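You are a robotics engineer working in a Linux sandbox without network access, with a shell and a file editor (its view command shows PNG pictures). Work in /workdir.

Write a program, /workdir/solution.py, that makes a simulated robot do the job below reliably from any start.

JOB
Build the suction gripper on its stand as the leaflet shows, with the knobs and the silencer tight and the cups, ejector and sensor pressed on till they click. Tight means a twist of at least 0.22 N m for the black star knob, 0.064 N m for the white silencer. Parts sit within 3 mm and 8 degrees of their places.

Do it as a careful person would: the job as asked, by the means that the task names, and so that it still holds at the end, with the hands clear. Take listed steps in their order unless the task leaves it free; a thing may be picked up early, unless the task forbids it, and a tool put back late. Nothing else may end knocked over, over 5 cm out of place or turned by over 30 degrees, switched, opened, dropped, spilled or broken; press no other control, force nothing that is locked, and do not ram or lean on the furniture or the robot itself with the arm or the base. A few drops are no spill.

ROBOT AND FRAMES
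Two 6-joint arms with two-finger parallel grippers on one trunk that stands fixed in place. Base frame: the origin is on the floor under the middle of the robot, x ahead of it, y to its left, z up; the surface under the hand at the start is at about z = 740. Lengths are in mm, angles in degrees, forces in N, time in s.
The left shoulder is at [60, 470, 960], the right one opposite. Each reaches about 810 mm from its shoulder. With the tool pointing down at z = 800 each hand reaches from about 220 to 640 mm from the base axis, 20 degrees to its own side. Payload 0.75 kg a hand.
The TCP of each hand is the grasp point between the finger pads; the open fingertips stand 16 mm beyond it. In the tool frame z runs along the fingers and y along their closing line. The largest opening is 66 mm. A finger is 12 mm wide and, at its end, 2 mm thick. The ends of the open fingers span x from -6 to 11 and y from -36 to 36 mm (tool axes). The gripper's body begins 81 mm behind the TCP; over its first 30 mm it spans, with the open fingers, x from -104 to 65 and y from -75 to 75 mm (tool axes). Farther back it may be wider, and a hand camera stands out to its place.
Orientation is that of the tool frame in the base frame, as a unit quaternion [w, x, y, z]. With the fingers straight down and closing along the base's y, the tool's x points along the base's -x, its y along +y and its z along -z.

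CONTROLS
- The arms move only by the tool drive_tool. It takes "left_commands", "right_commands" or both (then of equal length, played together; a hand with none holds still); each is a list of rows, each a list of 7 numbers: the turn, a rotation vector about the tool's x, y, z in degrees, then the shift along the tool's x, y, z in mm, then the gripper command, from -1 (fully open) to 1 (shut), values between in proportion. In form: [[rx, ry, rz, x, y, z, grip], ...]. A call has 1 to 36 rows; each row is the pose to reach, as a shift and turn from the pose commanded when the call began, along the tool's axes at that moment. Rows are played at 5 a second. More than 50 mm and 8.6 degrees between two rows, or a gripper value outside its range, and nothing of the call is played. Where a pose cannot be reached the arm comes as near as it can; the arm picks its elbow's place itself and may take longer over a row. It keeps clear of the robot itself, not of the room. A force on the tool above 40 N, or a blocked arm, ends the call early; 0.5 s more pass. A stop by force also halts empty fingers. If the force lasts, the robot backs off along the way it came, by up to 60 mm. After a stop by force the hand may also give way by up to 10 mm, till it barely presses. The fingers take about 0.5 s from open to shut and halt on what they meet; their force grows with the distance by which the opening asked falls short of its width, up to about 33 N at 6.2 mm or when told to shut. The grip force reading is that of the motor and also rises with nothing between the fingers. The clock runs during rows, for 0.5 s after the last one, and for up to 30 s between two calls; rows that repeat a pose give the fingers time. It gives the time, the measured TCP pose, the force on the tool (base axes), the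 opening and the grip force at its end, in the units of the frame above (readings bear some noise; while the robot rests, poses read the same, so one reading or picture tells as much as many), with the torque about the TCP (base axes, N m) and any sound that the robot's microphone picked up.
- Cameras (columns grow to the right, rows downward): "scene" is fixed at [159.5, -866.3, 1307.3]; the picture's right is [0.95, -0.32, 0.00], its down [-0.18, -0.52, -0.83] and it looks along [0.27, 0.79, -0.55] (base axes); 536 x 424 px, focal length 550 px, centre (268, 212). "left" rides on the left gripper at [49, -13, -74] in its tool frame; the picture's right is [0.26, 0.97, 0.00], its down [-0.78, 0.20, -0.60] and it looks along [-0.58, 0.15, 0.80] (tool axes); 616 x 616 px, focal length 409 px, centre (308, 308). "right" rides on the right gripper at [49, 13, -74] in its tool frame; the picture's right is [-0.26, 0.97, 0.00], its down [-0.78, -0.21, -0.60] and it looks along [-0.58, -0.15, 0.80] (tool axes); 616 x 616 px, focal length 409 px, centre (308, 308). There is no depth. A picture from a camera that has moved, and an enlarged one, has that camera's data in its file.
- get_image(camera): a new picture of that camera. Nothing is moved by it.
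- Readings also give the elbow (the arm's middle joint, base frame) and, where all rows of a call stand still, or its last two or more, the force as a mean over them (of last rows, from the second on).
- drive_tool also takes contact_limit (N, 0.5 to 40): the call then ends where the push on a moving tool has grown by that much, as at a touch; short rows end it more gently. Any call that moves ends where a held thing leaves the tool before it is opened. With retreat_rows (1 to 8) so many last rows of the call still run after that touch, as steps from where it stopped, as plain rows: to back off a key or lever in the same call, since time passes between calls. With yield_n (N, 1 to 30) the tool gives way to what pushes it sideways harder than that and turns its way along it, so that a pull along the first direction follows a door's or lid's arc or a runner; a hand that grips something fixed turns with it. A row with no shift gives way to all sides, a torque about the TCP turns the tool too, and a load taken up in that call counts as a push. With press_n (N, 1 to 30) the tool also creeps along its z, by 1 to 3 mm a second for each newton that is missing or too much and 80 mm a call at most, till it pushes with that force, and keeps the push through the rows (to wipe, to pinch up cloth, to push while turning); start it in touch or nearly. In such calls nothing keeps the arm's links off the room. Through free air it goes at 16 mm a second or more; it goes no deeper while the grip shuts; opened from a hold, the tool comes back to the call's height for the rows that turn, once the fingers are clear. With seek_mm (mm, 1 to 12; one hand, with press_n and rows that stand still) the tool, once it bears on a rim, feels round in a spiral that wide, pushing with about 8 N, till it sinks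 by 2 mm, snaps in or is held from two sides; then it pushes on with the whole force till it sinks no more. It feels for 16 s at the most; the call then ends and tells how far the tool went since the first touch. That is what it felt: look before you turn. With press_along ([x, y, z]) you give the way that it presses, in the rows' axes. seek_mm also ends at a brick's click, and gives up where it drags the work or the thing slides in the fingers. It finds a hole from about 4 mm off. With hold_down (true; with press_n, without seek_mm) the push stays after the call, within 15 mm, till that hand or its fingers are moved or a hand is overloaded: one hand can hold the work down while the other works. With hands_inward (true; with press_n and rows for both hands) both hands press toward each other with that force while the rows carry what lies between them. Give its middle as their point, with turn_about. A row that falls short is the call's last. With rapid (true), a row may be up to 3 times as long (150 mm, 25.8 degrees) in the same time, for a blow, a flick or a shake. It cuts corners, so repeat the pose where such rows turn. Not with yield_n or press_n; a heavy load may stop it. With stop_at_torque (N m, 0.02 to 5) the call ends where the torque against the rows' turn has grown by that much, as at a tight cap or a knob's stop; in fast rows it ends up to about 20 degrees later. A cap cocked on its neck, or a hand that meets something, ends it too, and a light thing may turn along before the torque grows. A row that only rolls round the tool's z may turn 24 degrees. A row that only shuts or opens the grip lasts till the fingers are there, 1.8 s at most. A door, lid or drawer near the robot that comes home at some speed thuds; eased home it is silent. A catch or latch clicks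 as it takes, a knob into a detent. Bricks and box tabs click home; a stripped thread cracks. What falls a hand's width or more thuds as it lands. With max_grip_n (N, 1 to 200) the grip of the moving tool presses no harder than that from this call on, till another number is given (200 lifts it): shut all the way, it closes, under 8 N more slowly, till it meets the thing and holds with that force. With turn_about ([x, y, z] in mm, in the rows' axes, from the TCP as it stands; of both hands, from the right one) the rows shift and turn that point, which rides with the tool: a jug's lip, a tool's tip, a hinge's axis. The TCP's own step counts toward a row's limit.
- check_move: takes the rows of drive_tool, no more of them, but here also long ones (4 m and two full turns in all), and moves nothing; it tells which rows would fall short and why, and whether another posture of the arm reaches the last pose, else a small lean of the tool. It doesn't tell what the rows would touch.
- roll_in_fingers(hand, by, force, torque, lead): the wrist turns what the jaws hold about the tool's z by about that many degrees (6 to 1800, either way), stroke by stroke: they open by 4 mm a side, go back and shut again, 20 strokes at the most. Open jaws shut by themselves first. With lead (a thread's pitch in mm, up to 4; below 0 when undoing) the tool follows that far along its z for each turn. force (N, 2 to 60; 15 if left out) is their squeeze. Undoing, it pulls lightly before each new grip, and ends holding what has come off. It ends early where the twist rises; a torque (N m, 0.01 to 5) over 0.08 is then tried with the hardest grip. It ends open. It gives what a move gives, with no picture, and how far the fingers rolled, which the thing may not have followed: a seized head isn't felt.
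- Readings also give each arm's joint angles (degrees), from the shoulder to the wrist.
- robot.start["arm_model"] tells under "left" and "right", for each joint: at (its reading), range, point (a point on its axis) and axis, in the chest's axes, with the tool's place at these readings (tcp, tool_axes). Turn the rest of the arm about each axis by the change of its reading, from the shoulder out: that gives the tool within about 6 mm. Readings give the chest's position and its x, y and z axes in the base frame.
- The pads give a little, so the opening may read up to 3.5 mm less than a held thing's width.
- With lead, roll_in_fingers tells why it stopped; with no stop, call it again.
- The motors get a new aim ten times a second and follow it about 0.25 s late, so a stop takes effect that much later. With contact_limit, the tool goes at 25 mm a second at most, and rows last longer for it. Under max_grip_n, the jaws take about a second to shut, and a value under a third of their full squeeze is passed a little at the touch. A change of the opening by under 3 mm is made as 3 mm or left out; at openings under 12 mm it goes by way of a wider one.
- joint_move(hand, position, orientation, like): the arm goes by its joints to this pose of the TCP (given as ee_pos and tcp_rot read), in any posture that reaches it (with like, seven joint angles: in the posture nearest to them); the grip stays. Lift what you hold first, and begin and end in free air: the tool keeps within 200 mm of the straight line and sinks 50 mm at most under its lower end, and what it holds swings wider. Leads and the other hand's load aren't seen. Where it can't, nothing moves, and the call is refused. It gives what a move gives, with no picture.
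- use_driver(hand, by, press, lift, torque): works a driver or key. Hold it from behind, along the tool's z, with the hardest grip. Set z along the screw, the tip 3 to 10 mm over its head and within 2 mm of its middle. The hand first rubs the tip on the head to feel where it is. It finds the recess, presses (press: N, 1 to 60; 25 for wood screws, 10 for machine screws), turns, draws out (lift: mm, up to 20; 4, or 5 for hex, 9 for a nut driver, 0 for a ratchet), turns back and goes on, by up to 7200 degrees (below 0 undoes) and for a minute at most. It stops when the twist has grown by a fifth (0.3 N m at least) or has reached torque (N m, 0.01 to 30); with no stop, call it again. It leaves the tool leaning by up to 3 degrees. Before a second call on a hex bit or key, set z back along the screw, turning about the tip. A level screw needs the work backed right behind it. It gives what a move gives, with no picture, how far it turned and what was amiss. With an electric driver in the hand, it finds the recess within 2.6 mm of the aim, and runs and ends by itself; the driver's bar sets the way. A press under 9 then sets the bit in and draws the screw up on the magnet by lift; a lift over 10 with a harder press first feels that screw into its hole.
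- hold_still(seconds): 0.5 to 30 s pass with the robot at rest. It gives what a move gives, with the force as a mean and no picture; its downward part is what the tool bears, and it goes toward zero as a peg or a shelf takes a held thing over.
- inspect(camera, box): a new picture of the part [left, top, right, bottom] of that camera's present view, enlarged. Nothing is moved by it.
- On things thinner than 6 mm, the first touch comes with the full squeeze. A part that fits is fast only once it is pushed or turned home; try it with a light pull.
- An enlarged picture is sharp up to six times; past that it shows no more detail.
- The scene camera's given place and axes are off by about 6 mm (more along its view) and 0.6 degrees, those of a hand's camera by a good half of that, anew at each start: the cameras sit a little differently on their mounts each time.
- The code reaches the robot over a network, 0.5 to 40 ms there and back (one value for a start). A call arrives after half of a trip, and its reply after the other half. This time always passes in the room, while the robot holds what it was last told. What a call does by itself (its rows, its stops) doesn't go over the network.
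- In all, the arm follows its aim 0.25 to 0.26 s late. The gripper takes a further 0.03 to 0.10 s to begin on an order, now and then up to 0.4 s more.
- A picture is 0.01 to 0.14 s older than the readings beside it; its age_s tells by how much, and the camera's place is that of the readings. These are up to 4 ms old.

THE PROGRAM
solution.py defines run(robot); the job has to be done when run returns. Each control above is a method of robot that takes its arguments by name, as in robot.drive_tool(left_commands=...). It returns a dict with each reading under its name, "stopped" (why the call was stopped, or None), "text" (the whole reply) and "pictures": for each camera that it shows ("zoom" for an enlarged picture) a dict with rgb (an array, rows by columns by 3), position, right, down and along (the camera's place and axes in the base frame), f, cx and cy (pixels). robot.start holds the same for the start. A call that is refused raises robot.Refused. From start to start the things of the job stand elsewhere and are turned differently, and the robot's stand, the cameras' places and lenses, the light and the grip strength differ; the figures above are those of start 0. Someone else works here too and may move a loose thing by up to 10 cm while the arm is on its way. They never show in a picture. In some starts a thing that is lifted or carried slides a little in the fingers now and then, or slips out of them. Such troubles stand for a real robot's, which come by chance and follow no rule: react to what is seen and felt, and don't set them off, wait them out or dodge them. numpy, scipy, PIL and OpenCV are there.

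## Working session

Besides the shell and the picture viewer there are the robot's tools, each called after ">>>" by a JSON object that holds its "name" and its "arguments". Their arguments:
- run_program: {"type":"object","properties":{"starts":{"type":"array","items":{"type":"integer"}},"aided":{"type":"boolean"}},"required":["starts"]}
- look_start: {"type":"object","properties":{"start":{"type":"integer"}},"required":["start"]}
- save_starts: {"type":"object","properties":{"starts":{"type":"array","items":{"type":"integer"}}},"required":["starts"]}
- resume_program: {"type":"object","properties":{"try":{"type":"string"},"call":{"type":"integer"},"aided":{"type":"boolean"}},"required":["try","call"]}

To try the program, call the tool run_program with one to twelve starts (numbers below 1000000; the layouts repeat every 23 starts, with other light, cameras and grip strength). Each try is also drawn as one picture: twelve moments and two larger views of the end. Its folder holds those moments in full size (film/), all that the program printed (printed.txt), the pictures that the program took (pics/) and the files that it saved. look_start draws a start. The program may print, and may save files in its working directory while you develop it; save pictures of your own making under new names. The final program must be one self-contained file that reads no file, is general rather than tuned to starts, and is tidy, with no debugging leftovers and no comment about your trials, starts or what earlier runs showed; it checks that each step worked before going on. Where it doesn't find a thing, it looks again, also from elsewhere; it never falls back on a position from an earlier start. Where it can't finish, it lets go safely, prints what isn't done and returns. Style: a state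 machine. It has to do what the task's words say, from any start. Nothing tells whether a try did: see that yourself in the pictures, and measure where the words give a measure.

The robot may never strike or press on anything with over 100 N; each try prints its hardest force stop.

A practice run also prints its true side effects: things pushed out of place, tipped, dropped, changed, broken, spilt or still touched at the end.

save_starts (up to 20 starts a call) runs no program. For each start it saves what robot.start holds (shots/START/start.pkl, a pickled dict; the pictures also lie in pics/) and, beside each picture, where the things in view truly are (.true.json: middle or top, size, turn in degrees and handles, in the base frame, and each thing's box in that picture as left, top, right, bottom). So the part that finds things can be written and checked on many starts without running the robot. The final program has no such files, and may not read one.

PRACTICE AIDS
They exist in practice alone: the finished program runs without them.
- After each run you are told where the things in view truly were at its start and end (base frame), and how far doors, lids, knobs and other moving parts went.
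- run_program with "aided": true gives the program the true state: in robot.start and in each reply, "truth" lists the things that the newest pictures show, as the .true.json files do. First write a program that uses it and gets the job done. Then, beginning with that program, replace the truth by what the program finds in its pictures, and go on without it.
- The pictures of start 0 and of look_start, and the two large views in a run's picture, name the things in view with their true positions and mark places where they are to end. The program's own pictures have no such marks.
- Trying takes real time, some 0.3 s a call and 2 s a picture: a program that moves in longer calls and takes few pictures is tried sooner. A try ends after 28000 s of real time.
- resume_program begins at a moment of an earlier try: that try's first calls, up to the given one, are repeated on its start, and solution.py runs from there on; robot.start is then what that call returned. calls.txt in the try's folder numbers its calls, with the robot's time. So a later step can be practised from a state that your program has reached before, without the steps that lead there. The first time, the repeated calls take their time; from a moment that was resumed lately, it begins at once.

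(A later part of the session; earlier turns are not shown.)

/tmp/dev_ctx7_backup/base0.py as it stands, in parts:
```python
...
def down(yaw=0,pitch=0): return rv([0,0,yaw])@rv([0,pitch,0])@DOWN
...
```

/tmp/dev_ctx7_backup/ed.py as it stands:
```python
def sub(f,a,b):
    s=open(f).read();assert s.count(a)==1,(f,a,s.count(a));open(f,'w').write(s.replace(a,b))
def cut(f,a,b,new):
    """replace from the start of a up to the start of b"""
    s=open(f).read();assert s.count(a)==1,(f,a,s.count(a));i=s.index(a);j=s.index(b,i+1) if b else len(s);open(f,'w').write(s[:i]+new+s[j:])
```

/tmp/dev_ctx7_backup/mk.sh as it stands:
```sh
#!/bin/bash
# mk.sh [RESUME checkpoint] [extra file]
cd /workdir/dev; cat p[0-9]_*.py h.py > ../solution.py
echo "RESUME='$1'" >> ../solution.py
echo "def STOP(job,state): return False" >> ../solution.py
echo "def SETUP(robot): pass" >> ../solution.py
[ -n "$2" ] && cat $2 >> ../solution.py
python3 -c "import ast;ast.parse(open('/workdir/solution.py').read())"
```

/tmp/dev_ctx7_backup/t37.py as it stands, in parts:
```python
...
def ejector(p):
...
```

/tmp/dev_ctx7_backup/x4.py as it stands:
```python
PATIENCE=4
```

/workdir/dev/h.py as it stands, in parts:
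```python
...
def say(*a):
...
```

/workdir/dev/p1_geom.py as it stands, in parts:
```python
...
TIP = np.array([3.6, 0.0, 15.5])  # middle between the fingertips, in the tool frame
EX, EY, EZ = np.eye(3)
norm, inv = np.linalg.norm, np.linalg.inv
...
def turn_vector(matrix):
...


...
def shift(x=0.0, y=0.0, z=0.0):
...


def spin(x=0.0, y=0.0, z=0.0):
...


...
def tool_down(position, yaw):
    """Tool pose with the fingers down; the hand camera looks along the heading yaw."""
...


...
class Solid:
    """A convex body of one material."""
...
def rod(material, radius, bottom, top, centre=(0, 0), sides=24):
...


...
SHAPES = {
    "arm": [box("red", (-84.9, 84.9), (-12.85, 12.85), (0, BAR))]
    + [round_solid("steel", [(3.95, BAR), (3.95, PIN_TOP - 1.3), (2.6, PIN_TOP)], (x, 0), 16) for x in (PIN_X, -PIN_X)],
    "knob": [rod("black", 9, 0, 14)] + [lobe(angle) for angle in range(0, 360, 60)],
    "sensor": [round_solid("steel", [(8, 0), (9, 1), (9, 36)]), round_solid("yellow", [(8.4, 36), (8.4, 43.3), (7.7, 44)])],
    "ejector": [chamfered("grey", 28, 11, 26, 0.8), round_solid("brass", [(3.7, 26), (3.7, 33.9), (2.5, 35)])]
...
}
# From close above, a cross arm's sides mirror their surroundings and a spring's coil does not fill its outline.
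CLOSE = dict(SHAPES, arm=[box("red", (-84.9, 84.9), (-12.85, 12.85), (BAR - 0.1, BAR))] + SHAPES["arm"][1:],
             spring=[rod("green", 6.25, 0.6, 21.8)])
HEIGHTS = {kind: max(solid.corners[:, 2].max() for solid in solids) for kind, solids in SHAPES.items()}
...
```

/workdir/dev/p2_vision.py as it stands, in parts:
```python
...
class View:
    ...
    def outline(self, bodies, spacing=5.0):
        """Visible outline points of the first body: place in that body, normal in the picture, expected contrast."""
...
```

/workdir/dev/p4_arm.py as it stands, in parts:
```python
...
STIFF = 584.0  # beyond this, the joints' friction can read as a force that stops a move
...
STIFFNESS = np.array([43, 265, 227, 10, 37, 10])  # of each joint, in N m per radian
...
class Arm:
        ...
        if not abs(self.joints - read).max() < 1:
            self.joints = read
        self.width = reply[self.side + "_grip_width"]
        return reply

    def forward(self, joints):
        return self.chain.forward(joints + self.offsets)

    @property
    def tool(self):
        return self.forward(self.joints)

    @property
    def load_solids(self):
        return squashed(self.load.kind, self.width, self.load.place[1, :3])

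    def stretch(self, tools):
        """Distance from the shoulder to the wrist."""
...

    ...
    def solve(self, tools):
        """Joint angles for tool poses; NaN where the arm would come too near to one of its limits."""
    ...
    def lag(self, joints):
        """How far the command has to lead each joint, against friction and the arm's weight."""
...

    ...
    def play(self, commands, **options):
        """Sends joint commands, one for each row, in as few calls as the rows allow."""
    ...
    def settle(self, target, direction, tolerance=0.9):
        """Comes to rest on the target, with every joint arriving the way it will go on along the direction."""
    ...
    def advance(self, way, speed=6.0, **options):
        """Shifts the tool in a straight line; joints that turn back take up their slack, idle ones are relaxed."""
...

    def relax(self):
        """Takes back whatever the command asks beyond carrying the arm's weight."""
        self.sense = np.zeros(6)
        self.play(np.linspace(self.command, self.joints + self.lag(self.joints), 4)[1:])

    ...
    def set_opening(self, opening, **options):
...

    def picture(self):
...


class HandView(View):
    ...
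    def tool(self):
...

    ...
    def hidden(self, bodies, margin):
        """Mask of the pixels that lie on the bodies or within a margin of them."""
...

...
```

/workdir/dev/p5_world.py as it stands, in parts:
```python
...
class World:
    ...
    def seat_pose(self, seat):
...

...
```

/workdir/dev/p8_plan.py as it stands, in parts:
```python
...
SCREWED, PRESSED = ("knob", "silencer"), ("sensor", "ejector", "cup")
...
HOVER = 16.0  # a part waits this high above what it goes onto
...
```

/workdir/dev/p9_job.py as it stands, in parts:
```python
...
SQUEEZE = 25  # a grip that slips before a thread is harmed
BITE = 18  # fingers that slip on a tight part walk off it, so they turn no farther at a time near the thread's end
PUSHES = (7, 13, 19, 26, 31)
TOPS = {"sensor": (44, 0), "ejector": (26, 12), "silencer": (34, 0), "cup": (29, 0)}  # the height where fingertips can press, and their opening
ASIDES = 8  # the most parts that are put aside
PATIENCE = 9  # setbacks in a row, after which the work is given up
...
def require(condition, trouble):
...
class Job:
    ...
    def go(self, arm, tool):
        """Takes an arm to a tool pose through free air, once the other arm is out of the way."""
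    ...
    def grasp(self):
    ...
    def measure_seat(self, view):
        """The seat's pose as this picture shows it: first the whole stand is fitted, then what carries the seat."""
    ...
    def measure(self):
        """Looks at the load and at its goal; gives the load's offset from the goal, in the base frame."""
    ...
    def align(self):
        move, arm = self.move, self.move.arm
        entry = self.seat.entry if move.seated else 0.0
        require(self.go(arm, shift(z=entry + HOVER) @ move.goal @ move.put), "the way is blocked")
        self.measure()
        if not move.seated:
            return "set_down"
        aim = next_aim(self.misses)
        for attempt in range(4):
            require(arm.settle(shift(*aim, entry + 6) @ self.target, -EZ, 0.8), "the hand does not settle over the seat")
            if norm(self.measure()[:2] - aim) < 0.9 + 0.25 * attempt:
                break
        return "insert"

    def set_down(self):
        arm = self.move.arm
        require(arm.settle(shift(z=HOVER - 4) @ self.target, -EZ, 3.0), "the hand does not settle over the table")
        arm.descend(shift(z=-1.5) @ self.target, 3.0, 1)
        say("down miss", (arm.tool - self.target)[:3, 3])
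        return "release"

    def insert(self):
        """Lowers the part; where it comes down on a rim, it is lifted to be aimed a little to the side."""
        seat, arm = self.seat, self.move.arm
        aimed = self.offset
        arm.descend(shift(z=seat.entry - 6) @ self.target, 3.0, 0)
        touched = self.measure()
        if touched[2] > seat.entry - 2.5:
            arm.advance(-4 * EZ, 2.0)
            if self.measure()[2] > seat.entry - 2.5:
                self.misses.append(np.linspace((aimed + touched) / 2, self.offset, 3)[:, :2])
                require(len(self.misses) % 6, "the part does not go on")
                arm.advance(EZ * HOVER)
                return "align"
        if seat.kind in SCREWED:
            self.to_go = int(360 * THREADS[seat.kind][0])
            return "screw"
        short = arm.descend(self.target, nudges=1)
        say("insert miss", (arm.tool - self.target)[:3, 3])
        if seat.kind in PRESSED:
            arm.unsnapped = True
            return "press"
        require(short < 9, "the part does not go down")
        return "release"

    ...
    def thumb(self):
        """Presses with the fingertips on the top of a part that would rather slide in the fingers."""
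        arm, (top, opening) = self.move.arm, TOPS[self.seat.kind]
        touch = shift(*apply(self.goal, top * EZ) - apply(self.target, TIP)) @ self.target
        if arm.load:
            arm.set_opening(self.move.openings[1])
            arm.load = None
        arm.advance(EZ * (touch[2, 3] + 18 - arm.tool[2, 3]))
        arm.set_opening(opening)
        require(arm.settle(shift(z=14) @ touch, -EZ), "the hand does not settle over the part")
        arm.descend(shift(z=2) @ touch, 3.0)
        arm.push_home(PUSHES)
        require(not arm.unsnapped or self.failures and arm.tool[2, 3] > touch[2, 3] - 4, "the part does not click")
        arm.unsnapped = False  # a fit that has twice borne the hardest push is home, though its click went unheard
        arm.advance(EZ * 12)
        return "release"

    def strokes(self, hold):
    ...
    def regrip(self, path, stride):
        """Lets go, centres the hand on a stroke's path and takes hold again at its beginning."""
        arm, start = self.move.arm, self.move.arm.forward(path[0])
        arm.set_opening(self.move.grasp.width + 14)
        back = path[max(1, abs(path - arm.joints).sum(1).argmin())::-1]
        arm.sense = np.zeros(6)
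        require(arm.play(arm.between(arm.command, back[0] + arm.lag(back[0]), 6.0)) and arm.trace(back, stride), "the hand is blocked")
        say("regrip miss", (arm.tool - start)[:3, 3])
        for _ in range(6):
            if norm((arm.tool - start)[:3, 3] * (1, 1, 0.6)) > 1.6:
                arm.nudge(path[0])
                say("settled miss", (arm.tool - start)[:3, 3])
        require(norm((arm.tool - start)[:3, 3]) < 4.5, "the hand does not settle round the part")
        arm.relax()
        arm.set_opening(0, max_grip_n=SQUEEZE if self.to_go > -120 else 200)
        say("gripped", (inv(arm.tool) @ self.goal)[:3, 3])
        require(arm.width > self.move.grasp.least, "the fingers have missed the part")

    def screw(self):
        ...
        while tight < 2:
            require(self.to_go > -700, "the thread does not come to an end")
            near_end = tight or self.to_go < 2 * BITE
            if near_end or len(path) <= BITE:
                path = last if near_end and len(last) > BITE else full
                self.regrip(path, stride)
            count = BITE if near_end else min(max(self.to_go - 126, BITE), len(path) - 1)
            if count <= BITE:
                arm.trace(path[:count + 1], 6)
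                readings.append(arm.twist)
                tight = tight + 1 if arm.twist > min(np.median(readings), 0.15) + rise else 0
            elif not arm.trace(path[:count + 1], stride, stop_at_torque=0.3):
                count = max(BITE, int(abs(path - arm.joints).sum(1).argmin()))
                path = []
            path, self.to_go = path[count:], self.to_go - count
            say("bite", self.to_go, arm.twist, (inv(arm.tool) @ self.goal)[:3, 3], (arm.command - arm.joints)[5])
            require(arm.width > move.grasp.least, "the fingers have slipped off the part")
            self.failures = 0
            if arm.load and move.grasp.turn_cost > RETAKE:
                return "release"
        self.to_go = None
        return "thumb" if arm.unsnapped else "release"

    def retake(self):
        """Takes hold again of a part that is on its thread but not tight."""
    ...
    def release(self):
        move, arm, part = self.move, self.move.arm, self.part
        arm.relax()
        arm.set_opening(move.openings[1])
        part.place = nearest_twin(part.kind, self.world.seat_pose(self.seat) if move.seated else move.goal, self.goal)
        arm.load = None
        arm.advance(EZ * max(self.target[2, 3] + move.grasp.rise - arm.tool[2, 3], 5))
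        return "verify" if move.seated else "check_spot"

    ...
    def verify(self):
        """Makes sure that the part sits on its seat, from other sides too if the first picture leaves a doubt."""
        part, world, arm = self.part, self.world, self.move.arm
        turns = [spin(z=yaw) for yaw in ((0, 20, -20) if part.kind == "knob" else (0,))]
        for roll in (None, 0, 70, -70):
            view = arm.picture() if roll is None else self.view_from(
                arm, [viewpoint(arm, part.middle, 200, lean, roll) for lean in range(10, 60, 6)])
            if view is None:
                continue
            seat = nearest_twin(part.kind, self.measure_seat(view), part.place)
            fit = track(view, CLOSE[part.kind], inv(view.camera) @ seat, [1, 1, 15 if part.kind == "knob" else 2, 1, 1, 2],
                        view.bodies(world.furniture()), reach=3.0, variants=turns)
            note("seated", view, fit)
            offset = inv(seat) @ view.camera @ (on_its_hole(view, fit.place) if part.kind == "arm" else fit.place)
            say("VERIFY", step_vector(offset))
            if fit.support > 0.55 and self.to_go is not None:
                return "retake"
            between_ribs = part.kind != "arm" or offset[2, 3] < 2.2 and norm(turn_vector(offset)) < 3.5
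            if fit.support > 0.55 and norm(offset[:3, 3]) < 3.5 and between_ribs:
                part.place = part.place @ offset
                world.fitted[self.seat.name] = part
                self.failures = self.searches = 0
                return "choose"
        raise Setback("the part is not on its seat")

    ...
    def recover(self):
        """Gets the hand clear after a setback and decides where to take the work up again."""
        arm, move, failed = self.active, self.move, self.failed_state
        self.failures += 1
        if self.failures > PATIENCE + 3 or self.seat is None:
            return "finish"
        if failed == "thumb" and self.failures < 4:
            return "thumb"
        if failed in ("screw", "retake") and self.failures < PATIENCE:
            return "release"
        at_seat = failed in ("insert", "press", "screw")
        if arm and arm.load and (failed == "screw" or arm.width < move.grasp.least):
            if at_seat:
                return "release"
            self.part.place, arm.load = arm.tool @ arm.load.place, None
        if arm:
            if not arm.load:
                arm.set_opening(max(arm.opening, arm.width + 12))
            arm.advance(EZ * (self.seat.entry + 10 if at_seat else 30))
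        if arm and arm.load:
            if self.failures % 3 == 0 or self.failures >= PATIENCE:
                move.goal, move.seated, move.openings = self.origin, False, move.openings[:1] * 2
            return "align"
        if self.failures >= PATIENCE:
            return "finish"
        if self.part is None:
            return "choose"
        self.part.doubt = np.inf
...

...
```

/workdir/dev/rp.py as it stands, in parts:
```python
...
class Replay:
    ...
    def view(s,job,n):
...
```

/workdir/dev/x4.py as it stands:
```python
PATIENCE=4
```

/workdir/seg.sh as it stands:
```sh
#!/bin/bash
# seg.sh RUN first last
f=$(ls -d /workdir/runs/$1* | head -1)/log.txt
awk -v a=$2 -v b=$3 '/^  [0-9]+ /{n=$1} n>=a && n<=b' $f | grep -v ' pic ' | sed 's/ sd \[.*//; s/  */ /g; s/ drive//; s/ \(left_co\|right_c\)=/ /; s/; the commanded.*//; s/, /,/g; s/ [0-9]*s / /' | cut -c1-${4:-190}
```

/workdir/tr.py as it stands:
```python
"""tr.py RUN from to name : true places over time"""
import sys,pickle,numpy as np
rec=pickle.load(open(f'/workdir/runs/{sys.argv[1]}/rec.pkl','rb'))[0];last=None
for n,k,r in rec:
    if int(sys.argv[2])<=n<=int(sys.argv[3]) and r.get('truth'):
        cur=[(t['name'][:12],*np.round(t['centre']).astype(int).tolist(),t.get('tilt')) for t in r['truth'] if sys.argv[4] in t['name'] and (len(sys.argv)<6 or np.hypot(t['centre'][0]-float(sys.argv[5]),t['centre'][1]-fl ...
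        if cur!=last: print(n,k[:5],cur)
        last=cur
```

```bash
cd /workdir; grep -h "insert miss" runs/037*/log.txt | tr -d '[]' | awk '{printf "%.1f/%.1f\n", sqrt($3*$3+$4*$4), $5}' | sort -n | tail -12 | tr '\n' ' '; echo; grep -h "insert miss" runs/037*/log.txt | tr -d '[]' | awk '{print $5}' | sort -n | tail -12 | tr '\n' ' '; echo; ./seg.sh 037_start18 530 536 150 | head -24; ./seg.sh 037_start18 727 736 150 | head -24;  ./seg.sh 037_start11 135 144 150 | head -30; python3 tr.py 037_start11 130 160 knob
```

```text
2.0/-0.3 2.0/-2.0 2.1/0.2 2.3/-0.5 2.3/-2.1 2.5/0.1 3.2/-1.0 3.3/0.6 3.8/0.8 6.4/-1.1 9.1/3.7 13.3/6.5 
1.6 1.7 1.8 1.8 1.9 1.9 2. 2.1 2.3 2.5 3.7 6.5 
 part sup 0.84 n 64 err 0.29
 moved [-0. -0.1 0.7 -0.2 -0.2 -0.1]
 531 l 9 p[288.8,214.5,792.3] F[1.34,-0.84,3.1] M[0.08,0.03,-0.14] w31.9 g0.1 
 532 l 9 p[289.1,216.1,793.0] F[1.92,-0.87,2.95] M[0.02,0.07,-0.03] w31.9 g0.0 
 533 l 7 p[289.2,215.9,770.2] F[-0.02,-0.76,2.94] M[0.07,0.06,0.04] w31.9 g0.0 
 534 l 2 max_gri=200 p[289.2,216.0,770.1] F[0.69,-0.42,2.68] M[0.03,0.06,0.0] w16.5 g32.6 
 closed 16.50 [-0. 0.2 -0.1 0.6 -0.1 0.4]
 535 l 7 p[289.9,215.3,800.0] F[-0.31,0.72,-5.18] M[-0.07,-0.03,-0.03] w16.5 g33.2 
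align silencer @535
 536 l 27 p[400.5,9.1,870.4] F[2.5,-3.35,2.61] M[0.12,0.0,0.02] w16.5 g33.3 
 727 r 14 p[539.9,19.0,788.3] F[-0.75,-1.41,2.88] M[-0.06,0.06,0.06] w27.0 g0.1 
 part sup 0.90 n 55 err 0.46
 moved [ 0. -0. -3.4 0.6 0.1 -1.3]
 729 r 10 p[539.7,15.9,779.7] F[-10.11,-11.29,2.68] M[-0.03,0.06,0.08] w27.0 g0.0 
 730 r 10 p[544.4,21.4,790.8] F[1.84,1.87,2.85] M[-0.15,0.08,0.03] w27.0 g0.0 
 731 r 10 p[540.5,20.4,784.4] F[-0.59,-1.43,2.61] M[-0.17,0.05,0.05] w27.0 g0.0 
 732 r 10 p[540.4,17.3,780.8] F[-8.43,-9.19,2.54] M[0.09,-0.08,-0.07] w27.0 g0.1 
 733 r 10 p[540.5,17.9,782.6] F[-12.73,-14.0,2.21] M[-0.03,-0.13,0.09] w27.0 g0.1 
 734 r 10 p[544.8,20.6,789.9] F[3.31,2.55,2.82] M[-0.16,0.03,0.03] w27.0 g0.1 
 PRINT right near spring,grasp: the hand does not settle over the part
recover right near spring @734
 735 r 2 p[544.8,20.4,789.7] F[-1.56,-1.9,0.4] M[-0.02,0.09,0.03] w39.0 g0.1 
 736 r 8 p[544.9,20.6,824.7] F[7.81,7.57,-4.13] M[-0.04,0.11,0.04] w39.0 g0.1 
look_round right near spring @736
 stand sup 0.83 n 265 err 0.42
 drift [ 0.2 -0.1 0. 0.2 0.3 0.3]
 base sup 0.84 n 151 err 0.46
 base [ 0. -0. 0.1 -0.1 -0.3 0.5]
 seated sup 0.96 n 288 err 0.20
 VERIFY [-0.2 0.4 -0.1 -0.4 0.5 1. ]
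choose right cross arm @135
approach left star knob @135
 136 r 34 p[288.5,-474.4,1074.3] F[5.41,1.13,2.8] M[-0.06,-0.05,-0.08] w34.4 g0.1 
 137 l 36 p[488.9,224.4,864.0] F[-10.31,6.02,0.22] M[0.06,-0.03,0.08] w66.1 g0.1 
 138 l 1 p[489.0,224.3,863.9] F[-9.8,5.51,0.4] M[0.1,0.0,0.06] w66.1 g0.0 
 part sup 0.86 n 56 err 0.20
 moved [ 0. 0. -0. -0. 0. 0.1]
grasp left star knob @139
 move left lean 0 w 34 [48.0,42.0] pad [0. 0. 6.5] cost 0.01 seated True at [486.9 221.9 753.5]
 140 l 20 p[485.3,222.9,793.7] F[1.28,-0.32,2.9] M[0.12,0.1,-0.07] w48.1 g0.0 
 part sup 0.83 n 79 err 0.25
 moved [ 0. -0. 0. -0.3 0.5 0.2]
 142 l 9 p[487.3,222.7,790.4] F[2.05,-0.82,3.08] M[0.11,0.05,-0.11] w48.1 g0.0 
 143 l 10 p[485.2,223.4,787.7] F[0.21,0.66,2.54] M[0.01,0.0,-0.06] w48.1 g0.1 
 144 l 10 p[486.5,223.5,789.4] F[0.88,0.07,2.91] M[0.11,0.05,-0.13] w48.1 g0.2 
130 drive [('black star k', 487, 222, 753, 0), ('black star k', 519, 89, 753, 0)]
143 drive [('black star k', 537, 178, 753, 0), ('black star k', 519, 89, 753, 0)]
151 get_i [('black star k', 537, 178, 753, 0)]
153 get_i [('black star k', 537, 178, 753, 0), ('black star k', 519, 89, 753, 0)]
```

```bash
cd /workdir; for f in runs/037*/log.txt; do awk -v f=$f '/^insert/{s=$0} /insert miss/{g=$0; gsub(/[][]/,"",g); split(g,a," "); if (a[3]*a[3]+a[4]*a[4]>9) print f,s,$0}' $f; done; ./seg.sh 037_start18 536 545 150 | grep -v "drift\|stand sup\|base" | head -24; python3 dev/vn.py 037_start18 s=500 537:200,130,450,380 540:200,130,450,380
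```

```text
runs/037_start0/log.txt insert right near cup @805       insert miss [ 4.1  4.9 -1.1]
runs/037_start12/log.txt insert right far cup @787       insert miss [5.4 7.3 3.7]
runs/037_start13/log.txt insert right near cup @773       insert miss [1.7 3.4 0.8]
runs/037_start15/log.txt insert right far spring @647       insert miss [  5.4 -12.2   6.5]
runs/037_start18/log.txt insert right far collar @801       insert miss [-3.2 -0.8  0.6]
runs/037_start18/log.txt insert right far cup @939       insert miss [ 2.   2.5 -1. ]
 536 l 27 p[400.5,9.1,870.4] F[2.5,-3.35,2.61] M[0.12,0.0,0.02] w16.5 g33.3 
 load0 sup 0.49 n 36 err 0.35
 load sup 0.49 n 36 err 0.35
 in hand [-0. -0.6 0.1 -0.6 0. 0.1]
 PRINT silencer,align: the part does not show in the fingers
recover silencer @537
 538 l 8 p[399.8,11.0,896.4] F[-4.38,4.99,-3.86] M[-0.08,-0.04,0.04] w16.5 g32.6 
align silencer @538
 539 l 15 p[399.3,12.4,867.8] F[2.85,-4.87,1.68] M[0.07,0.09,0.05] w16.5 g33.1 
 load0 sup 0.57 n 39 err 0.33
 load sup 0.57 n 39 err 0.33
 in hand [-0. -0.7 0. -0.5 0. -0.1]
 OFFSET [-1.3 1.1 21.1] [-0.5 -0.5 0. ]
 541 l 10 p[402.3,10.5,869.5] F[2.78,-2.65,3.43] M[0.12,0.0,-0.09] w16.5 g32.4 
 542 l 9 p[399.5,12.4,859.1] F[-5.94,8.43,0.91] M[-0.04,-0.06,-0.05] w16.5 g33.6 
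 543 l 10 p[401.1,9.2,862.2] F[-4.24,6.46,1.12] M[-0.01,-0.11,-0.06] w16.5 g32.9 
 544 l 10 p[401.5,10.4,862.7] F[-2.32,3.33,1.94] M[0.09,-0.04,-0.08] w16.5 g33.5 
 load0 sup 0.51 n 37 err 0.24
 load sup 0.51 n 37 err 0.24
 in hand [ 0. -1. 0.1 -0.3 -0. -0.3]
 OFFSET [ 0.2 -0.8 16.2] [-0.3 -0. 0. ]
insert silencer @545
```

View /workdir/m.png

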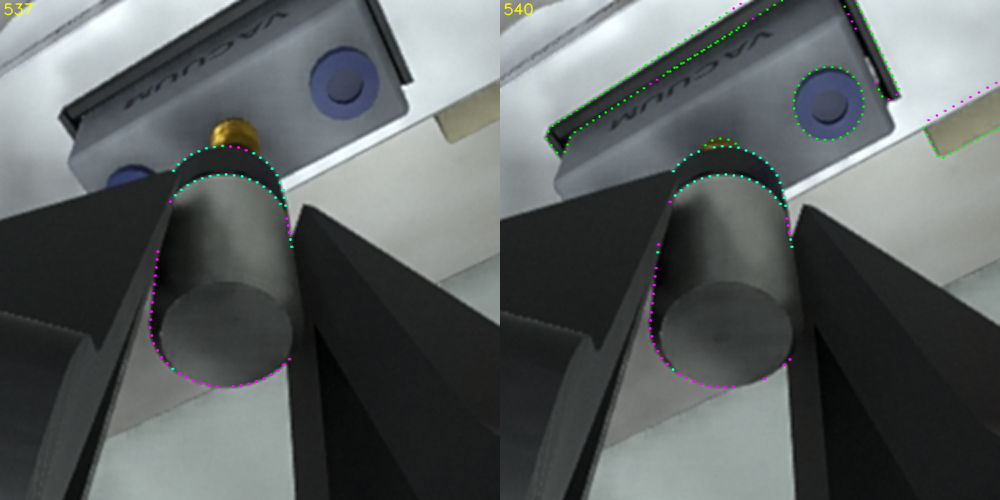

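```bash
cd /workdir/dev; python3 - <<'E'
from ed import *
sub('p1_geom.py','''# From close above, a cross arm's sides mirror their surroundings and a spring's coil does not fill its outline.
''','''# From close above, a cross arm's sides mirror their surroundings, a spring's coil does not fill its outline,
# and the hand's shadow turns the silencer grey.
''')
sub('p1_geom.py','''             spring=[rod("green", 6.25, 0.6, 21.8)])''','''             spring=[rod("green", 6.25, 0.6, 21.8)],
             silencer=[SHAPES["silencer"][0], Solid("steel", SHAPES["silencer"][1].corners)])''')
# bearing down
cut('p4_arm.py','    def relax(self):','    @property\n    def twist','''    def bearing(self, force):
        """How far beyond its place each joint has to be sent, by its softness, for the tool to bear straight down."""
        levers = self.forward(self.joints + np.eye(6))[:, 2, 3] - self.tool[2, 3]
        return -force * levers * np.degrees(1) ** 2 / 1000 / STIFFNESS

    def relax(self, force=0.0):
        """Takes back whatever the command asks beyond carrying the arm's weight and bearing down with a force."""
        self.sense = np.zeros(6)
        self.play(np.linspace(self.command, self.joints + self.lag(self.joints) + self.bearing(force), 4)[1:])

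    def push_home(self, forces):
        """Bears straight down harder and harder until it clicks."""
        start, beyond, last = self.command, self.bearing(1.0), 0
        for force in forces:
            if not self.unsnapped or not self.play(start + np.outer([*np.linspace(last, force, 6)[1:], force, force, force], beyond)):
                break
            last = force
        self.relax()

    def trace(self, path, stride, force=0.0, **options):
        """Follows a path of joint angles, with a row for every so many of its points, and bears down with a force."""
        commands, path = [], path[np.int32(np.linspace(0, len(path) - 1, (len(path) - 2) // stride + 2))]
        beyond = self.bearing(force)
        for last, joints in zip([path[0], *path], path):
            self.sense = np.clip((joints - last) / 0.2, -1, 1)
            commands.append(joints + self.lag(joints) + beyond)
        return self.play(commands[1:] + commands[-1:], rapid=True, **options)

''')
sub('p9_job.py','''PUSHES = (7, 13, 19, 26, 31)
TOPS = {"sensor": (44, 0), "ejector": (26, 12), "silencer": (34, 0), "cup": (29, 0)}  # the height where fingertips can press, and their opening
''','''FEED = 7.0  # the push that makes the hand follow a thread, in N; a pull would unsnap the ejector
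PUSHES = (7, 13, 19, 26, 31)
# How high over a seat the fingertips can press, and their opening; beside the silencer they press on the ejector.
TOPS = {"sensor": (44, 0), "ejector": (26, 12), "silencer": (3, 36), "cup": (29, 0)}
ASTRAY = 4.0  # a part that is this far to the side of its seat has skidded off it
''')
sub('p9_job.py','''        if touched[2] > seat.entry - 2.5:
            arm.advance(-4 * EZ, 2.0)
            if self.measure()[2] > seat.entry - 2.5:
                self.misses.append(np.linspace((aimed + touched) / 2, self.offset, 3)[:, :2])
                require(len(self.misses) % 6, "the part does not go on")
                arm.advance(EZ * HOVER)
                return "align"
''','''        if touched[2] > seat.entry - 2.5 and norm(touched[:2]) < ASTRAY:
            arm.advance(-4 * EZ, 2.0)
            self.measure()
        if self.offset[2] > seat.entry - 2.5 or norm(self.offset[:2]) >= ASTRAY:
            self.misses.append(np.linspace(aimed + np.clip((touched - aimed) / 2, -1, 1), self.offset, 3)[:, :2])
            require(len(self.misses) % 6, "the part does not go on")
            arm.advance(EZ * HOVER)
            return "align"
''')
sub('p9_job.py','''        say("insert miss", (arm.tool - self.target)[:3, 3])
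''','''        say("insert miss", (arm.tool - self.target)[:3, 3])
        require(norm((arm.tool - self.target)[:2, 3]) < ASTRAY + 2.5, "the part has skidded off its seat")
''')
sub('p9_job.py','''        require(not arm.unsnapped or self.failures and arm.tool[2, 3] > touch[2, 3] - 4, "the part does not click")
        arm.unsnapped = False  # a fit that has twice borne the hardest push is home, though its click went unheard
        arm.advance(EZ * 12)
        return "release"
''','''        require(not arm.unsnapped, "the part does not click")
        arm.advance(EZ * 12)
        return "release"

    def straddle(self):
        """Brings the fingertips over the ejector on both sides of the silencer, after the ejector has come unsnapped."""
        top, opening = TOPS["silencer"]
        holds = [tool_down(top * EZ, yaw) @ spin(y=lean) @ shift(*-TIP) for lean in (0, 6, -6, 12, -12, 20, -20, 28, -28) for yaw in (90, -90)]
        seat = self.world.seat_pose(self.seat)
        reachable = [(arm, hold) for hold in holds for arm in self.arms if arm.stretch(shift(z=50) @ seat @ hold) < STIFF
                     and np.isfinite(arm.solve(np.array([seat @ hold, shift(z=50) @ seat @ hold]))).all()]
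        require(reachable, "the ejector is out of reach")
        arm, hold = reachable[0]
        self.move.arm.unsnapped, arm.unsnapped = False, True
        self.move.arm, self.move.openings, arm.opening = arm, (opening, opening), opening
        require(self.go(arm, shift(z=50) @ seat @ hold), "the way is blocked")
        self.goal = self.measure_seat(arm.picture())
        self.target = self.goal @ hold
        require(arm.settle(shift(z=42) @ self.target, -EZ, 2.0), "the hand does not settle over the part")
        return "thumb"
''')
sub('p9_job.py','''        arm.relax()
        arm.set_opening(0, max_grip_n=SQUEEZE''','''        arm.relax(FEED / 2)
        arm.set_opening(0, max_grip_n=SQUEEZE''')
sub('p9_job.py','arm.trace(path[:count + 1], 6)','arm.trace(path[:count + 1], 6, FEED)')
sub('p9_job.py','arm.trace(path[:count + 1], stride, stop_at_torque=0.3)','arm.trace(path[:count + 1], stride, FEED, stop_at_torque=0.3)')
sub('p9_job.py','''        return "thumb" if arm.unsnapped else "release"

    def retake''','''        return "release"

    def retake''')
sub('p9_job.py','''            if fit.support > 0.55 and self.to_go is not None:
                return "retake"
            between_ribs = part.kind != "arm" or offset[2, 3] < 2.2 and norm(turn_vector(offset)) < 3.5
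            if fit.support > 0.55 and norm(offset[:3, 3]) < 3.5 and between_ribs:
                part.place''','''            shown = shows_spring(view, inv(view.camera) @ seat) if part.kind == "spring" else fit.support > 0.55 and fit.count > 15
            if shown and self.to_go is not None:
                return "retake"
            if shown and part.kind == "silencer" and any(each.unsnapped for each in self.arms):
                return "straddle"
            between_ribs = part.kind != "arm" or offset[2, 3] < 2.2 and norm(turn_vector(offset)) < 3.5
            if shown and norm(offset[:3, 3]) < 3.5 and between_ribs:
                part.place''')
sub('p9_job.py','''arm.advance(EZ * max(self.target[2, 3] + move.grasp.rise - arm.tool[2, 3], 5))''','''arm.advance(EZ * max(self.target[2, 3] + move.grasp.rise - arm.tool[2, 3], 5))''')
open('p2_vision.py','a').write('''

def shows_spring(view, place):
    """Whether there is green where a spring should be, and hardly any beside it; a coil has too few edges to go by."""
    green = (view.looks[..., 0] < -0.16) & (view.looks[..., 1] > -0.1)
    on, near = (green[view.hidden([(SHAPES["spring"], place)], margin)] for margin in (5, 40))
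    return on.sum() > max(0.15 * on.size, 0.8 * near.sum())
''')
E
grep -n "^TIP" p1_geom.py; grep -n "def tool_down" -A4 p1_geom.py
```

```text
19:TIP = np.array([3.6, 0.0, 15.5])  # middle between the fingertips, in the tool frame
88:def tool_down(position, yaw):
89-    """Tool pose with the fingers down; the hand camera looks along the heading yaw."""
90-    return pose(position, turn((0, 0, yaw)) @ np.diag([-1.0, 1.0, -1.0]))
91-
92-
```

```bash
cd /workdir/dev; python3 - <<'E'
from ed import *
sub('p9_job.py','"silencer": (3, 36)','"silencer": (3, 40)')
sub('p9_job.py','''        return "verify" if move.seated else "check_spot"''','''        if not move.seated:
            return "check_spot"
        return "thumb" if arm.unsnapped and part.kind in PRESSED else "verify"''')
sub('p9_job.py','''if failed in ("screw", "retake") and''','''if failed in ("screw", "retake", "straddle") and''')
E
./mk.sh "" x4.py
```

```text
(no output)
```

>>> {"name": "run_program", "arguments": {"starts": [2,3,4,5,6,7,8,9], "aided": true}}

```text
start 2: the program ran to its end; ended at 1876 s after 892 calls; force stops 0; side effects: none; picture: runs/040_start2/film.png
truly, at the start (base frame, mm): green spring middle [655.0, 272.0, 751.0], turned 45.0 degrees; red cross arm middle [343.0, 447.0, 769.0], turned 51.0 degrees; red cross arm middle [422.0, -315.0, 769.0], turned 105.0 degrees; green spring middle [504.0, 24.0, 751.0], turned 21.0 degrees; green spring middle [408.0, -237.0, 751.0], turned -17.0 degrees; brass collar middle [557.0, -70.0, 746.0], turned -136.0 degrees; brass collar middle [350.0, -377.0, 746.0], turned -39.0 degrees; green spring middle [336.0, -255.0, 751.0], turned 154.0 degrees; brass collar middle [514.0, -63.0, 746.0], turned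 119.0 degrees; blue suction cup middle [465.0, 255.0, 754.0], turned 141.0 degrees; blue suction cup middle [245.0, 281.0, 754.0], turned 40.0 degrees; black star knob middle [523.0, 78.0, 753.0], turned 154.0 degrees; blue suction cup middle [572.0, -210.0, 754.0], turned -27.0 degrees; blue suction cup middle [474.0, -423.0, 754.0], turned -178.0 degrees; grey vacuum ejector middle [560.0, 241.0, 751.0], turned 130.0 degrees; black star knob middle [276.0, -39.0, 753.0], turned -107.0 degrees
truly, at the end (base frame, mm): green spring middle [333.0, 91.0, 813.0], turned 2.0 degrees; red cross arm middle [399.0, 90.0, 819.0], turned 90.0 degrees; red cross arm middle [399.0, -129.0, 819.0], turned 90.0 degrees; green spring middle [466.0, 90.0, 813.0], turned 6.0 degrees; green spring middle [464.0, -129.0, 813.0], turned 11.0 degrees; brass collar middle [466.0, 90.0, 830.0], turned -158.0 degrees; brass collar middle [333.0, 91.0, 830.0], turned -155.0 degrees; brass collar middle [332.0, -130.0, 830.0], turned -10.0 degrees; green spring middle [332.0, -129.0, 813.0], turned 155.0 degrees; brass collar middle [465.0, -130.0, 830.0], turned 170.0 degrees; blue suction cup middle [465.0, 91.0, 851.0], turned 128.0 degrees; blue suction cup middle [333.0, 90.0, 851.0], turned 24.0 degrees; black star knob middle [399.0, 91.0, 815.0], turned -82.0 degrees; blue suction cup middle [465.0, -130.0, 851.0], turned -9.0 degrees; blue suction cup middle [333.0, -129.0, 851.0], turned -147.0 degrees; grey vacuum ejector middle [399.0, 9.0, 808.0], turned -90.0 degrees
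ejector, grasp: the fingers do not get down to the part
ejector, grasp: the fingers do not get down to the part
left far collar, approach: the part is not where it was
The suction gripper is built.
done 892 19 cpu 137 MB 366

start 3: the program ran to its end; ended at 1770 s after 876 calls; force stops 0; side effects: none; picture: runs/040_start3/film.png
truly, at the start (base frame, mm): green spring middle [593.0, 228.0, 751.0], turned 89.0 degrees; red cross arm middle [592.0, 346.0, 769.0], turned 147.0 degrees; red cross arm middle [411.0, -525.0, 769.0], turned -152.0 degrees; green spring middle [258.0, 39.0, 751.0], turned 134.0 degrees; green spring middle [525.0, 46.0, 751.0], turned -28.0 degrees; brass collar middle [423.0, 355.0, 746.0], turned -88.0 degrees; brass collar middle [368.0, 349.0, 746.0], turned -175.0 degrees; brass collar middle [477.0, -311.0, 746.0], turned 81.0 degrees; green spring middle [263.0, -196.0, 751.0], turned 165.0 degrees; brass collar middle [250.0, -117.0, 746.0], turned 63.0 degrees; blue suction cup middle [581.0, -35.0, 754.0], turned -156.0 degrees; blue suction cup middle [484.0, 388.0, 754.0], turned -160.0 degrees; black star knob middle [577.0, 99.0, 753.0], turned -119.0 degrees; blue suction cup middle [515.0, -156.0, 754.0], turned 140.0 degrees; blue suction cup middle [318.0, -309.0, 754.0], turned -168.0 degrees; grey vacuum ejector middle [386.0, 230.0, 751.0], turned -83.0 degrees
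truly, at the end (base frame, mm): red cross arm middle [399.0, 91.0, 819.0], turned 90.0 degrees; red cross arm middle [399.0, -129.0, 819.0], turned -90.0 degrees; green spring middle [333.0, 90.0, 813.0], turned 102.0 degrees; brass collar middle [332.0, 91.0, 830.0], turned -111.0 degrees; brass collar middle [465.0, -129.0, 830.0], turned 111.0 degrees; green spring middle [334.0, -129.0, 813.0], turned 161.0 degrees; blue suction cup middle [333.0, 91.0, 851.0], turned 84.0 degrees; blue suction cup middle [465.0, 91.0, 851.0], turned 158.0 degrees; black star knob middle [400.0, 91.0, 815.0], turned -163.0 degrees; blue suction cup middle [333.0, -129.0, 851.0], turned 52.0 degrees; blue suction cup middle [465.0, -130.0, 851.0], turned -155.0 degrees; grey vacuum ejector middle [399.0, 9.0, 808.0], turned 90.0 degrees; black star knob middle [399.0, -129.0, 815.0], turned 106.0 degrees; white silencer middle [399.0, 9.0, 833.0], turned 104.0 degrees
The suction gripper is built.
done 876 19 cpu 121 MB 357

start 4: the program ran to its end; ended at 1949 s after 933 calls; force stops 0; side effects: none; picture: runs/040_start4/film.png
truly, at the start (base frame, mm): green spring middle [490.0, 25.0, 751.0], turned 123.0 degrees; red cross arm middle [421.0, 346.0, 769.0], turned -90.0 degrees; red cross arm middle [364.0, -174.0, 769.0], turned 179.0 degrees; green spring middle [479.0, 63.0, 751.0], turned 81.0 degrees; green spring middle [565.0, -83.0, 751.0], turned -137.0 degrees; brass collar middle [232.0, 317.0, 746.0], turned 30.0 degrees; brass collar middle [523.0, 248.0, 746.0], turned 18.0 degrees; brass collar middle [203.0, -213.0, 746.0], turned 76.0 degrees; green spring middle [536.0, -162.0, 751.0], turned 37.0 degrees; brass collar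 middle [584.0, -267.0, 746.0], turned -134.0 degrees; blue suction cup middle [469.0, 557.0, 754.0], turned 62.0 degrees; blue suction cup middle [461.0, 472.0, 754.0], turned -125.0 degrees; black star knob middle [497.0, 176.0, 753.0], turned 13.0 degrees; blue suction cup middle [249.0, 21.0, 754.0], turned 99.0 degrees; blue suction cup middle [258.0, -121.0, 754.0], turned -64.0 degrees; grey vacuum ejector middle [338.0, 460.0, 751.0], turned -166.0 degrees
truly, at the end (base frame, mm): green spring middle [417.0, 240.0, 813.0], turned -26.0 degrees; red cross arm middle [352.0, 240.0, 819.0], turned -90.0 degrees; red cross arm middle [350.0, 20.0, 819.0], turned 89.0 degrees; green spring middle [286.0, 241.0, 813.0], turned 52.0 degrees; green spring middle [415.0, 19.0, 813.0], turned -104.0 degrees; brass collar middle [286.0, 240.0, 830.0], turned 14.0 degrees; brass collar middle [417.0, 240.0, 830.0], turned 24.0 degrees; green spring middle [283.0, 22.0, 813.0], turned 70.0 degrees; brass collar middle [284.0, 21.0, 830.0], turned -97.0 degrees; blue suction cup middle [416.0, 19.0, 851.0], turned 136.0 degrees; blue suction cup middle [286.0, 240.0, 851.0], turned -170.0 degrees; black star knob middle [351.0, 240.0, 815.0], turned -26.0 degrees; blue suction cup middle [418.0, 240.0, 851.0], turned 58.0 degrees; blue suction cup middle [284.0, 21.0, 851.0], turned -68.0 degrees; grey vacuum ejector middle [350.0, 158.0, 808.0], turned -91.0 degrees; black star knob middle [349.0, 20.0, 815.0], turned -95.0 degrees
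right far collar, grasp: the hand does not settle over the part
right far collar, grasp: the hand does not settle over the part
The suction gripper is built.
done 933 19 cpu 134 MB 355

start 5: the program ran to its end; ended at 1700 s after 849 calls; force stops 0; side effects: none; picture: runs/040_start5/film.png
truly, at the start (base frame, mm): green spring middle [555.0, 289.0, 751.0], turned -157.0 degrees; red cross arm middle [445.0, 372.0, 769.0], turned -92.0 degrees; red cross arm middle [286.0, -95.0, 769.0], turned -71.0 degrees; green spring middle [403.0, 485.0, 751.0], turned 127.0 degrees; green spring middle [481.0, 304.0, 751.0], turned 20.0 degrees; brass collar middle [542.0, 236.0, 746.0], turned -8.0 degrees; brass collar middle [457.0, 463.0, 746.0], turned 126.0 degrees; brass collar middle [481.0, -137.0, 746.0], turned -145.0 degrees; green spring middle [485.0, -332.0, 751.0], turned 38.0 degrees; brass collar middle [520.0, 81.0, 746.0], turned 45.0 degrees; blue suction cup middle [380.0, 534.0, 754.0], turned 81.0 degrees; blue suction cup middle [497.0, 523.0, 754.0], turned 116.0 degrees; black star knob middle [529.0, -14.0, 753.0], turned 141.0 degrees; blue suction cup middle [350.0, -355.0, 754.0], turned 39.0 degrees; blue suction cup middle [276.0, -254.0, 754.0], turned 169.0 degrees; grey vacuum ejector middle [286.0, 544.0, 751.0], turned -3.0 degrees
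truly, at the end (base frame, mm): green spring middle [414.0, 20.0, 813.0], turned 111.0 degrees; red cross arm middle [351.0, 239.0, 819.0], turned -91.0 degrees; red cross arm middle [348.0, 20.0, 819.0], turned -90.0 degrees; green spring middle [284.0, 240.0, 813.0], turned 70.0 degrees; green spring middle [417.0, 238.0, 813.0], turned -13.0 degrees; brass collar middle [284.0, 240.0, 830.0], turned -22.0 degrees; brass collar middle [416.0, 239.0, 830.0], turned 81.0 degrees; brass collar middle [282.0, 20.0, 830.0], turned -116.0 degrees; green spring middle [282.0, 21.0, 813.0], turned 84.0 degrees; brass collar middle [415.0, 19.0, 830.0], turned -15.0 degrees; blue suction cup middle [285.0, 240.0, 851.0], turned 18.0 degrees; blue suction cup middle [417.0, 239.0, 851.0], turned 70.0 degrees; black star knob middle [349.0, 20.0, 815.0], turned 121.0 degrees; blue suction cup middle [414.0, 20.0, 851.0], turned 143.0 degrees; blue suction cup middle [282.0, 20.0, 851.0], turned 170.0 degrees; grey vacuum ejector middle [350.0, 158.0, 808.0], turned -90.0 degrees
right near cup, grasp: the part is not where it was
The suction gripper is built.
done 849 19 cpu 114 MB 355

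start 6: the program ran to its end; ended at 1857 s after 919 calls; force stops 0; side effects: none; picture: runs/040_start6/film.png
truly, at the start (base frame, mm): green spring middle [508.0, 201.0, 751.0], turned -168.0 degrees; red cross arm middle [594.0, 309.0, 769.0], turned -171.0 degrees; red cross arm middle [449.0, -273.0, 769.0], turned 94.0 degrees; green spring middle [474.0, 237.0, 751.0], turned -32.0 degrees; green spring middle [400.0, -224.0, 751.0], turned 144.0 degrees; brass collar middle [381.0, 257.0, 746.0], turned -58.0 degrees; brass collar middle [417.0, 262.0, 746.0], turned 98.0 degrees; brass collar middle [486.0, -97.0, 746.0], turned -135.0 degrees; green spring middle [469.0, -394.0, 751.0], turned 128.0 degrees; brass collar middle [451.0, -336.0, 746.0], turned 85.0 degrees; blue suction cup middle [316.0, 432.0, 754.0], turned 108.0 degrees; blue suction cup middle [250.0, 184.0, 754.0], turned 104.0 degrees; black star knob middle [496.0, -18.0, 753.0], turned 166.0 degrees; blue suction cup middle [252.0, -247.0, 754.0], turned 173.0 degrees; blue suction cup middle [514.0, -337.0, 754.0], turned -39.0 degrees; grey vacuum ejector middle [348.0, 324.0, 751.0], turned -129.0 degrees
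truly, at the end (base frame, mm): green spring middle [285.0, 140.0, 813.0], turned 162.0 degrees; red cross arm middle [352.0, 139.0, 819.0], turned -90.0 degrees; red cross arm middle [349.0, -81.0, 819.0], turned 89.0 degrees; green spring middle [415.0, -81.0, 813.0], turned 159.0 degrees; brass collar middle [285.0, 139.0, 830.0], turned -85.0 degrees; brass collar middle [415.0, -82.0, 830.0], turned 115.0 degrees; blue suction cup middle [418.0, 138.0, 851.0], turned 79.0 degrees; blue suction cup middle [286.0, 139.0, 851.0], turned 101.0 degrees; black star knob middle [349.0, -81.0, 815.0], turned 116.0 degrees; blue suction cup middle [415.0, -82.0, 851.0], turned 172.0 degrees; blue suction cup middle [283.0, -80.0, 851.0], turned 8.0 degrees; grey vacuum ejector middle [350.0, 57.0, 808.0], turned 90.0 degrees; black star knob middle [351.0, 139.0, 815.0], turned 69.0 degrees; white silencer middle [350.0, 57.0, 833.0], turned -25.0 degrees; part sensor middle [350.0, -17.0, 812.0], turned -48.0 degrees
The suction gripper is built.
done 919 19 cpu 146 MB 356

start 7: the program ran to its end; ended at 1771 s after 875 calls; force stops 0; side effects: none; picture: runs/040_start7/film.png
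truly, at the start (base frame, mm): green spring middle [499.0, 30.0, 751.0], turned 140.0 degrees; red cross arm middle [410.0, 279.0, 769.0], turned 81.0 degrees; red cross arm middle [272.0, -463.0, 769.0], turned -83.0 degrees; green spring middle [429.0, -210.0, 751.0], turned -35.0 degrees; green spring middle [502.0, 77.0, 751.0], turned 63.0 degrees; brass collar middle [242.0, 345.0, 746.0], turned 37.0 degrees; brass collar middle [291.0, 365.0, 746.0], turned -3.0 degrees; brass collar middle [288.0, -256.0, 746.0], turned -132.0 degrees; green spring middle [488.0, -245.0, 751.0], turned 105.0 degrees; brass collar middle [289.0, -202.0, 746.0], turned 117.0 degrees; blue suction cup middle [250.0, 176.0, 754.0], turned -7.0 degrees; blue suction cup middle [549.0, 294.0, 754.0], turned 75.0 degrees; black star knob middle [540.0, 160.0, 753.0], turned 139.0 degrees; blue suction cup middle [562.0, -230.0, 754.0], turned 117.0 degrees; blue suction cup middle [410.0, -385.0, 754.0], turned 139.0 degrees; grey vacuum ejector middle [494.0, 353.0, 751.0], turned -7.0 degrees
truly, at the end (base frame, mm): red cross arm middle [350.0, 140.0, 819.0], turned 89.0 degrees; red cross arm middle [348.0, -80.0, 819.0], turned -90.0 degrees; green spring middle [284.0, 140.0, 813.0], turned 47.0 degrees; brass collar middle [284.0, 140.0, 830.0], turned -35.0 degrees; green spring middle [414.0, -79.0, 813.0], turned -106.0 degrees; brass collar middle [413.0, -80.0, 830.0], turned 115.0 degrees; blue suction cup middle [284.0, 140.0, 851.0], turned -8.0 degrees; blue suction cup middle [416.0, 139.0, 851.0], turned 60.0 degrees; black star knob middle [351.0, 140.0, 815.0], turned 104.0 degrees; blue suction cup middle [414.0, -80.0, 851.0], turned 132.0 degrees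; blue suction cup middle [282.0, -80.0, 851.0], turned -176.0 degrees; grey vacuum ejector middle [350.0, 58.0, 808.0], turned 90.0 degrees; black star knob middle [349.0, -80.0, 815.0], turned -38.0 degrees; white silencer middle [350.0, 58.0, 833.0], turned 76.0 degrees; part sensor middle [349.0, -16.0, 812.0], turned 37.0 degrees
right far spring, grasp: the part is not where it was
The suction gripper is built.
done 875 19 cpu 140 MB 354

start 8: the program ran to its end; ended at 1824 s after 880 calls; force stops 0; side effects: none; picture: runs/040_start8/film.png
truly, at the start (base frame, mm): green spring middle [509.0, 300.0, 751.0], turned -136.0 degrees; red cross arm middle [368.0, 326.0, 769.0], turned -102.0 degrees; red cross arm middle [506.0, -148.0, 769.0], turned 115.0 degrees; green spring middle [234.0, 259.0, 751.0], turned 127.0 degrees; green spring middle [494.0, -329.0, 751.0], turned -148.0 degrees; brass collar middle [588.0, 322.0, 746.0], turned -95.0 degrees; brass collar middle [618.0, 368.0, 746.0], turned -82.0 degrees; brass collar middle [307.0, -143.0, 746.0], turned 3.0 degrees; green spring middle [611.0, 113.0, 751.0], turned -46.0 degrees; brass collar middle [595.0, 50.0, 746.0], turned -170.0 degrees; black star knob middle [524.0, 142.0, 753.0], turned 50.0 degrees; blue suction cup middle [421.0, -263.0, 754.0], turned -155.0 degrees; blue suction cup middle [302.0, -277.0, 754.0], turned 54.0 degrees; grey vacuum ejector middle [276.0, 423.0, 751.0], turned 134.0 degrees; black star knob middle [548.0, 66.0, 753.0], turned 88.0 degrees; white silencer middle [630.0, -113.0, 749.0], turned 56.0 degrees
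truly, at the end (base frame, mm): green spring middle [334.0, 190.0, 813.0], turned -166.0 degrees; red cross arm middle [400.0, 189.0, 819.0], turned -90.0 degrees; red cross arm middle [400.0, -31.0, 819.0], turned 90.0 degrees; green spring middle [466.0, 189.0, 813.0], turned -127.0 degrees; green spring middle [465.0, -31.0, 813.0], turned -116.0 degrees; brass collar middle [334.0, 190.0, 830.0], turned -123.0 degrees; brass collar middle [466.0, 189.0, 830.0], turned -114.0 degrees; brass collar middle [334.0, -30.0, 830.0], turned 20.0 degrees; green spring middle [334.0, -31.0, 813.0], turned -75.0 degrees; brass collar middle [466.0, -30.0, 830.0], turned 143.0 degrees; blue suction cup middle [466.0, 189.0, 851.0], turned 36.0 degrees; blue suction cup middle [334.0, 190.0, 851.0], turned -48.0 degrees; black star knob middle [400.0, 189.0, 815.0], turned 65.0 degrees; blue suction cup middle [466.0, -31.0, 851.0], turned -170.0 degrees; blue suction cup middle [334.0, -30.0, 851.0], turned 67.0 degrees; grey vacuum ejector middle [399.0, 107.0, 808.0], turned -90.0 degrees
left star knob, grasp: the part is not where it was
The suction gripper is built.
done 880 19 cpu 134 MB 354

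start 9: the program ran to its end; ended at 1473 s after 745 calls; force stops 0; side effects: none; picture: runs/040_start9/film.png
truly, at the start (base frame, mm): green spring middle [484.0, 128.0, 751.0], turned -178.0 degrees; red cross arm middle [278.0, 315.0, 769.0], turned 76.0 degrees; red cross arm middle [372.0, -262.0, 769.0], turned 111.0 degrees; green spring middle [239.0, -110.0, 751.0], turned -141.0 degrees; brass collar middle [477.0, 244.0, 746.0], turned 43.0 degrees; brass collar middle [379.0, 196.0, 746.0], turned 49.0 degrees; brass collar middle [519.0, -215.0, 746.0], turned 126.0 degrees; green spring middle [492.0, 23.0, 751.0], turned -173.0 degrees; blue suction cup middle [441.0, 328.0, 754.0], turned 117.0 degrees; blue suction cup middle [524.0, 201.0, 754.0], turned -49.0 degrees; black star knob middle [482.0, -77.0, 753.0], turned -130.0 degrees; blue suction cup middle [548.0, -278.0, 754.0], turned 22.0 degrees; blue suction cup middle [369.0, -492.0, 754.0], turned 75.0 degrees; grey vacuum ejector middle [529.0, 351.0, 751.0], turned 162.0 degrees; black star knob middle [618.0, -261.0, 753.0], turned 76.0 degrees; white silencer middle [466.0, -341.0, 749.0], turned 104.0 degrees
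truly, at the end (base frame, mm): green spring middle [415.0, 89.0, 813.0], turned 138.0 degrees; red cross arm middle [350.0, 89.0, 819.0], turned 90.0 degrees; red cross arm middle [350.0, -131.0, 819.0], turned 90.0 degrees; green spring middle [283.0, 90.0, 813.0], turned -172.0 degrees; green spring middle [285.0, -130.0, 813.0], turned -40.0 degrees; brass collar middle [416.0, 89.0, 830.0], turned 24.0 degrees; brass collar middle [284.0, 90.0, 830.0], turned 33.0 degrees; brass collar middle [416.0, -132.0, 830.0], turned 156.0 degrees; green spring middle [417.0, -131.0, 813.0], turned -157.0 degrees; blue suction cup middle [441.0, 328.0, 754.0], turned 117.0 degrees; blue suction cup middle [524.0, 201.0, 754.0], turned -49.0 degrees; black star knob middle [350.0, -131.0, 815.0], turned -159.0 degrees; blue suction cup middle [548.0, -278.0, 754.0], turned 22.0 degrees; blue suction cup middle [369.0, -492.0, 754.0], turned 75.0 degrees; grey vacuum ejector middle [350.0, 7.0, 808.0], turned -90.0 degrees; black star knob middle [350.0, 89.0, 815.0], turned 99.0 degrees
right near collar, approach: no grasp is within reach
right near collar, approach: no grasp is within reach
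right near collar, approach: no grasp is within reach
right near collar, approach: no grasp is within reach
Not done: right near collar, left far cup, left near cup, right far cup, right near cup.
done 745 14 cpu 120 MB 355
```

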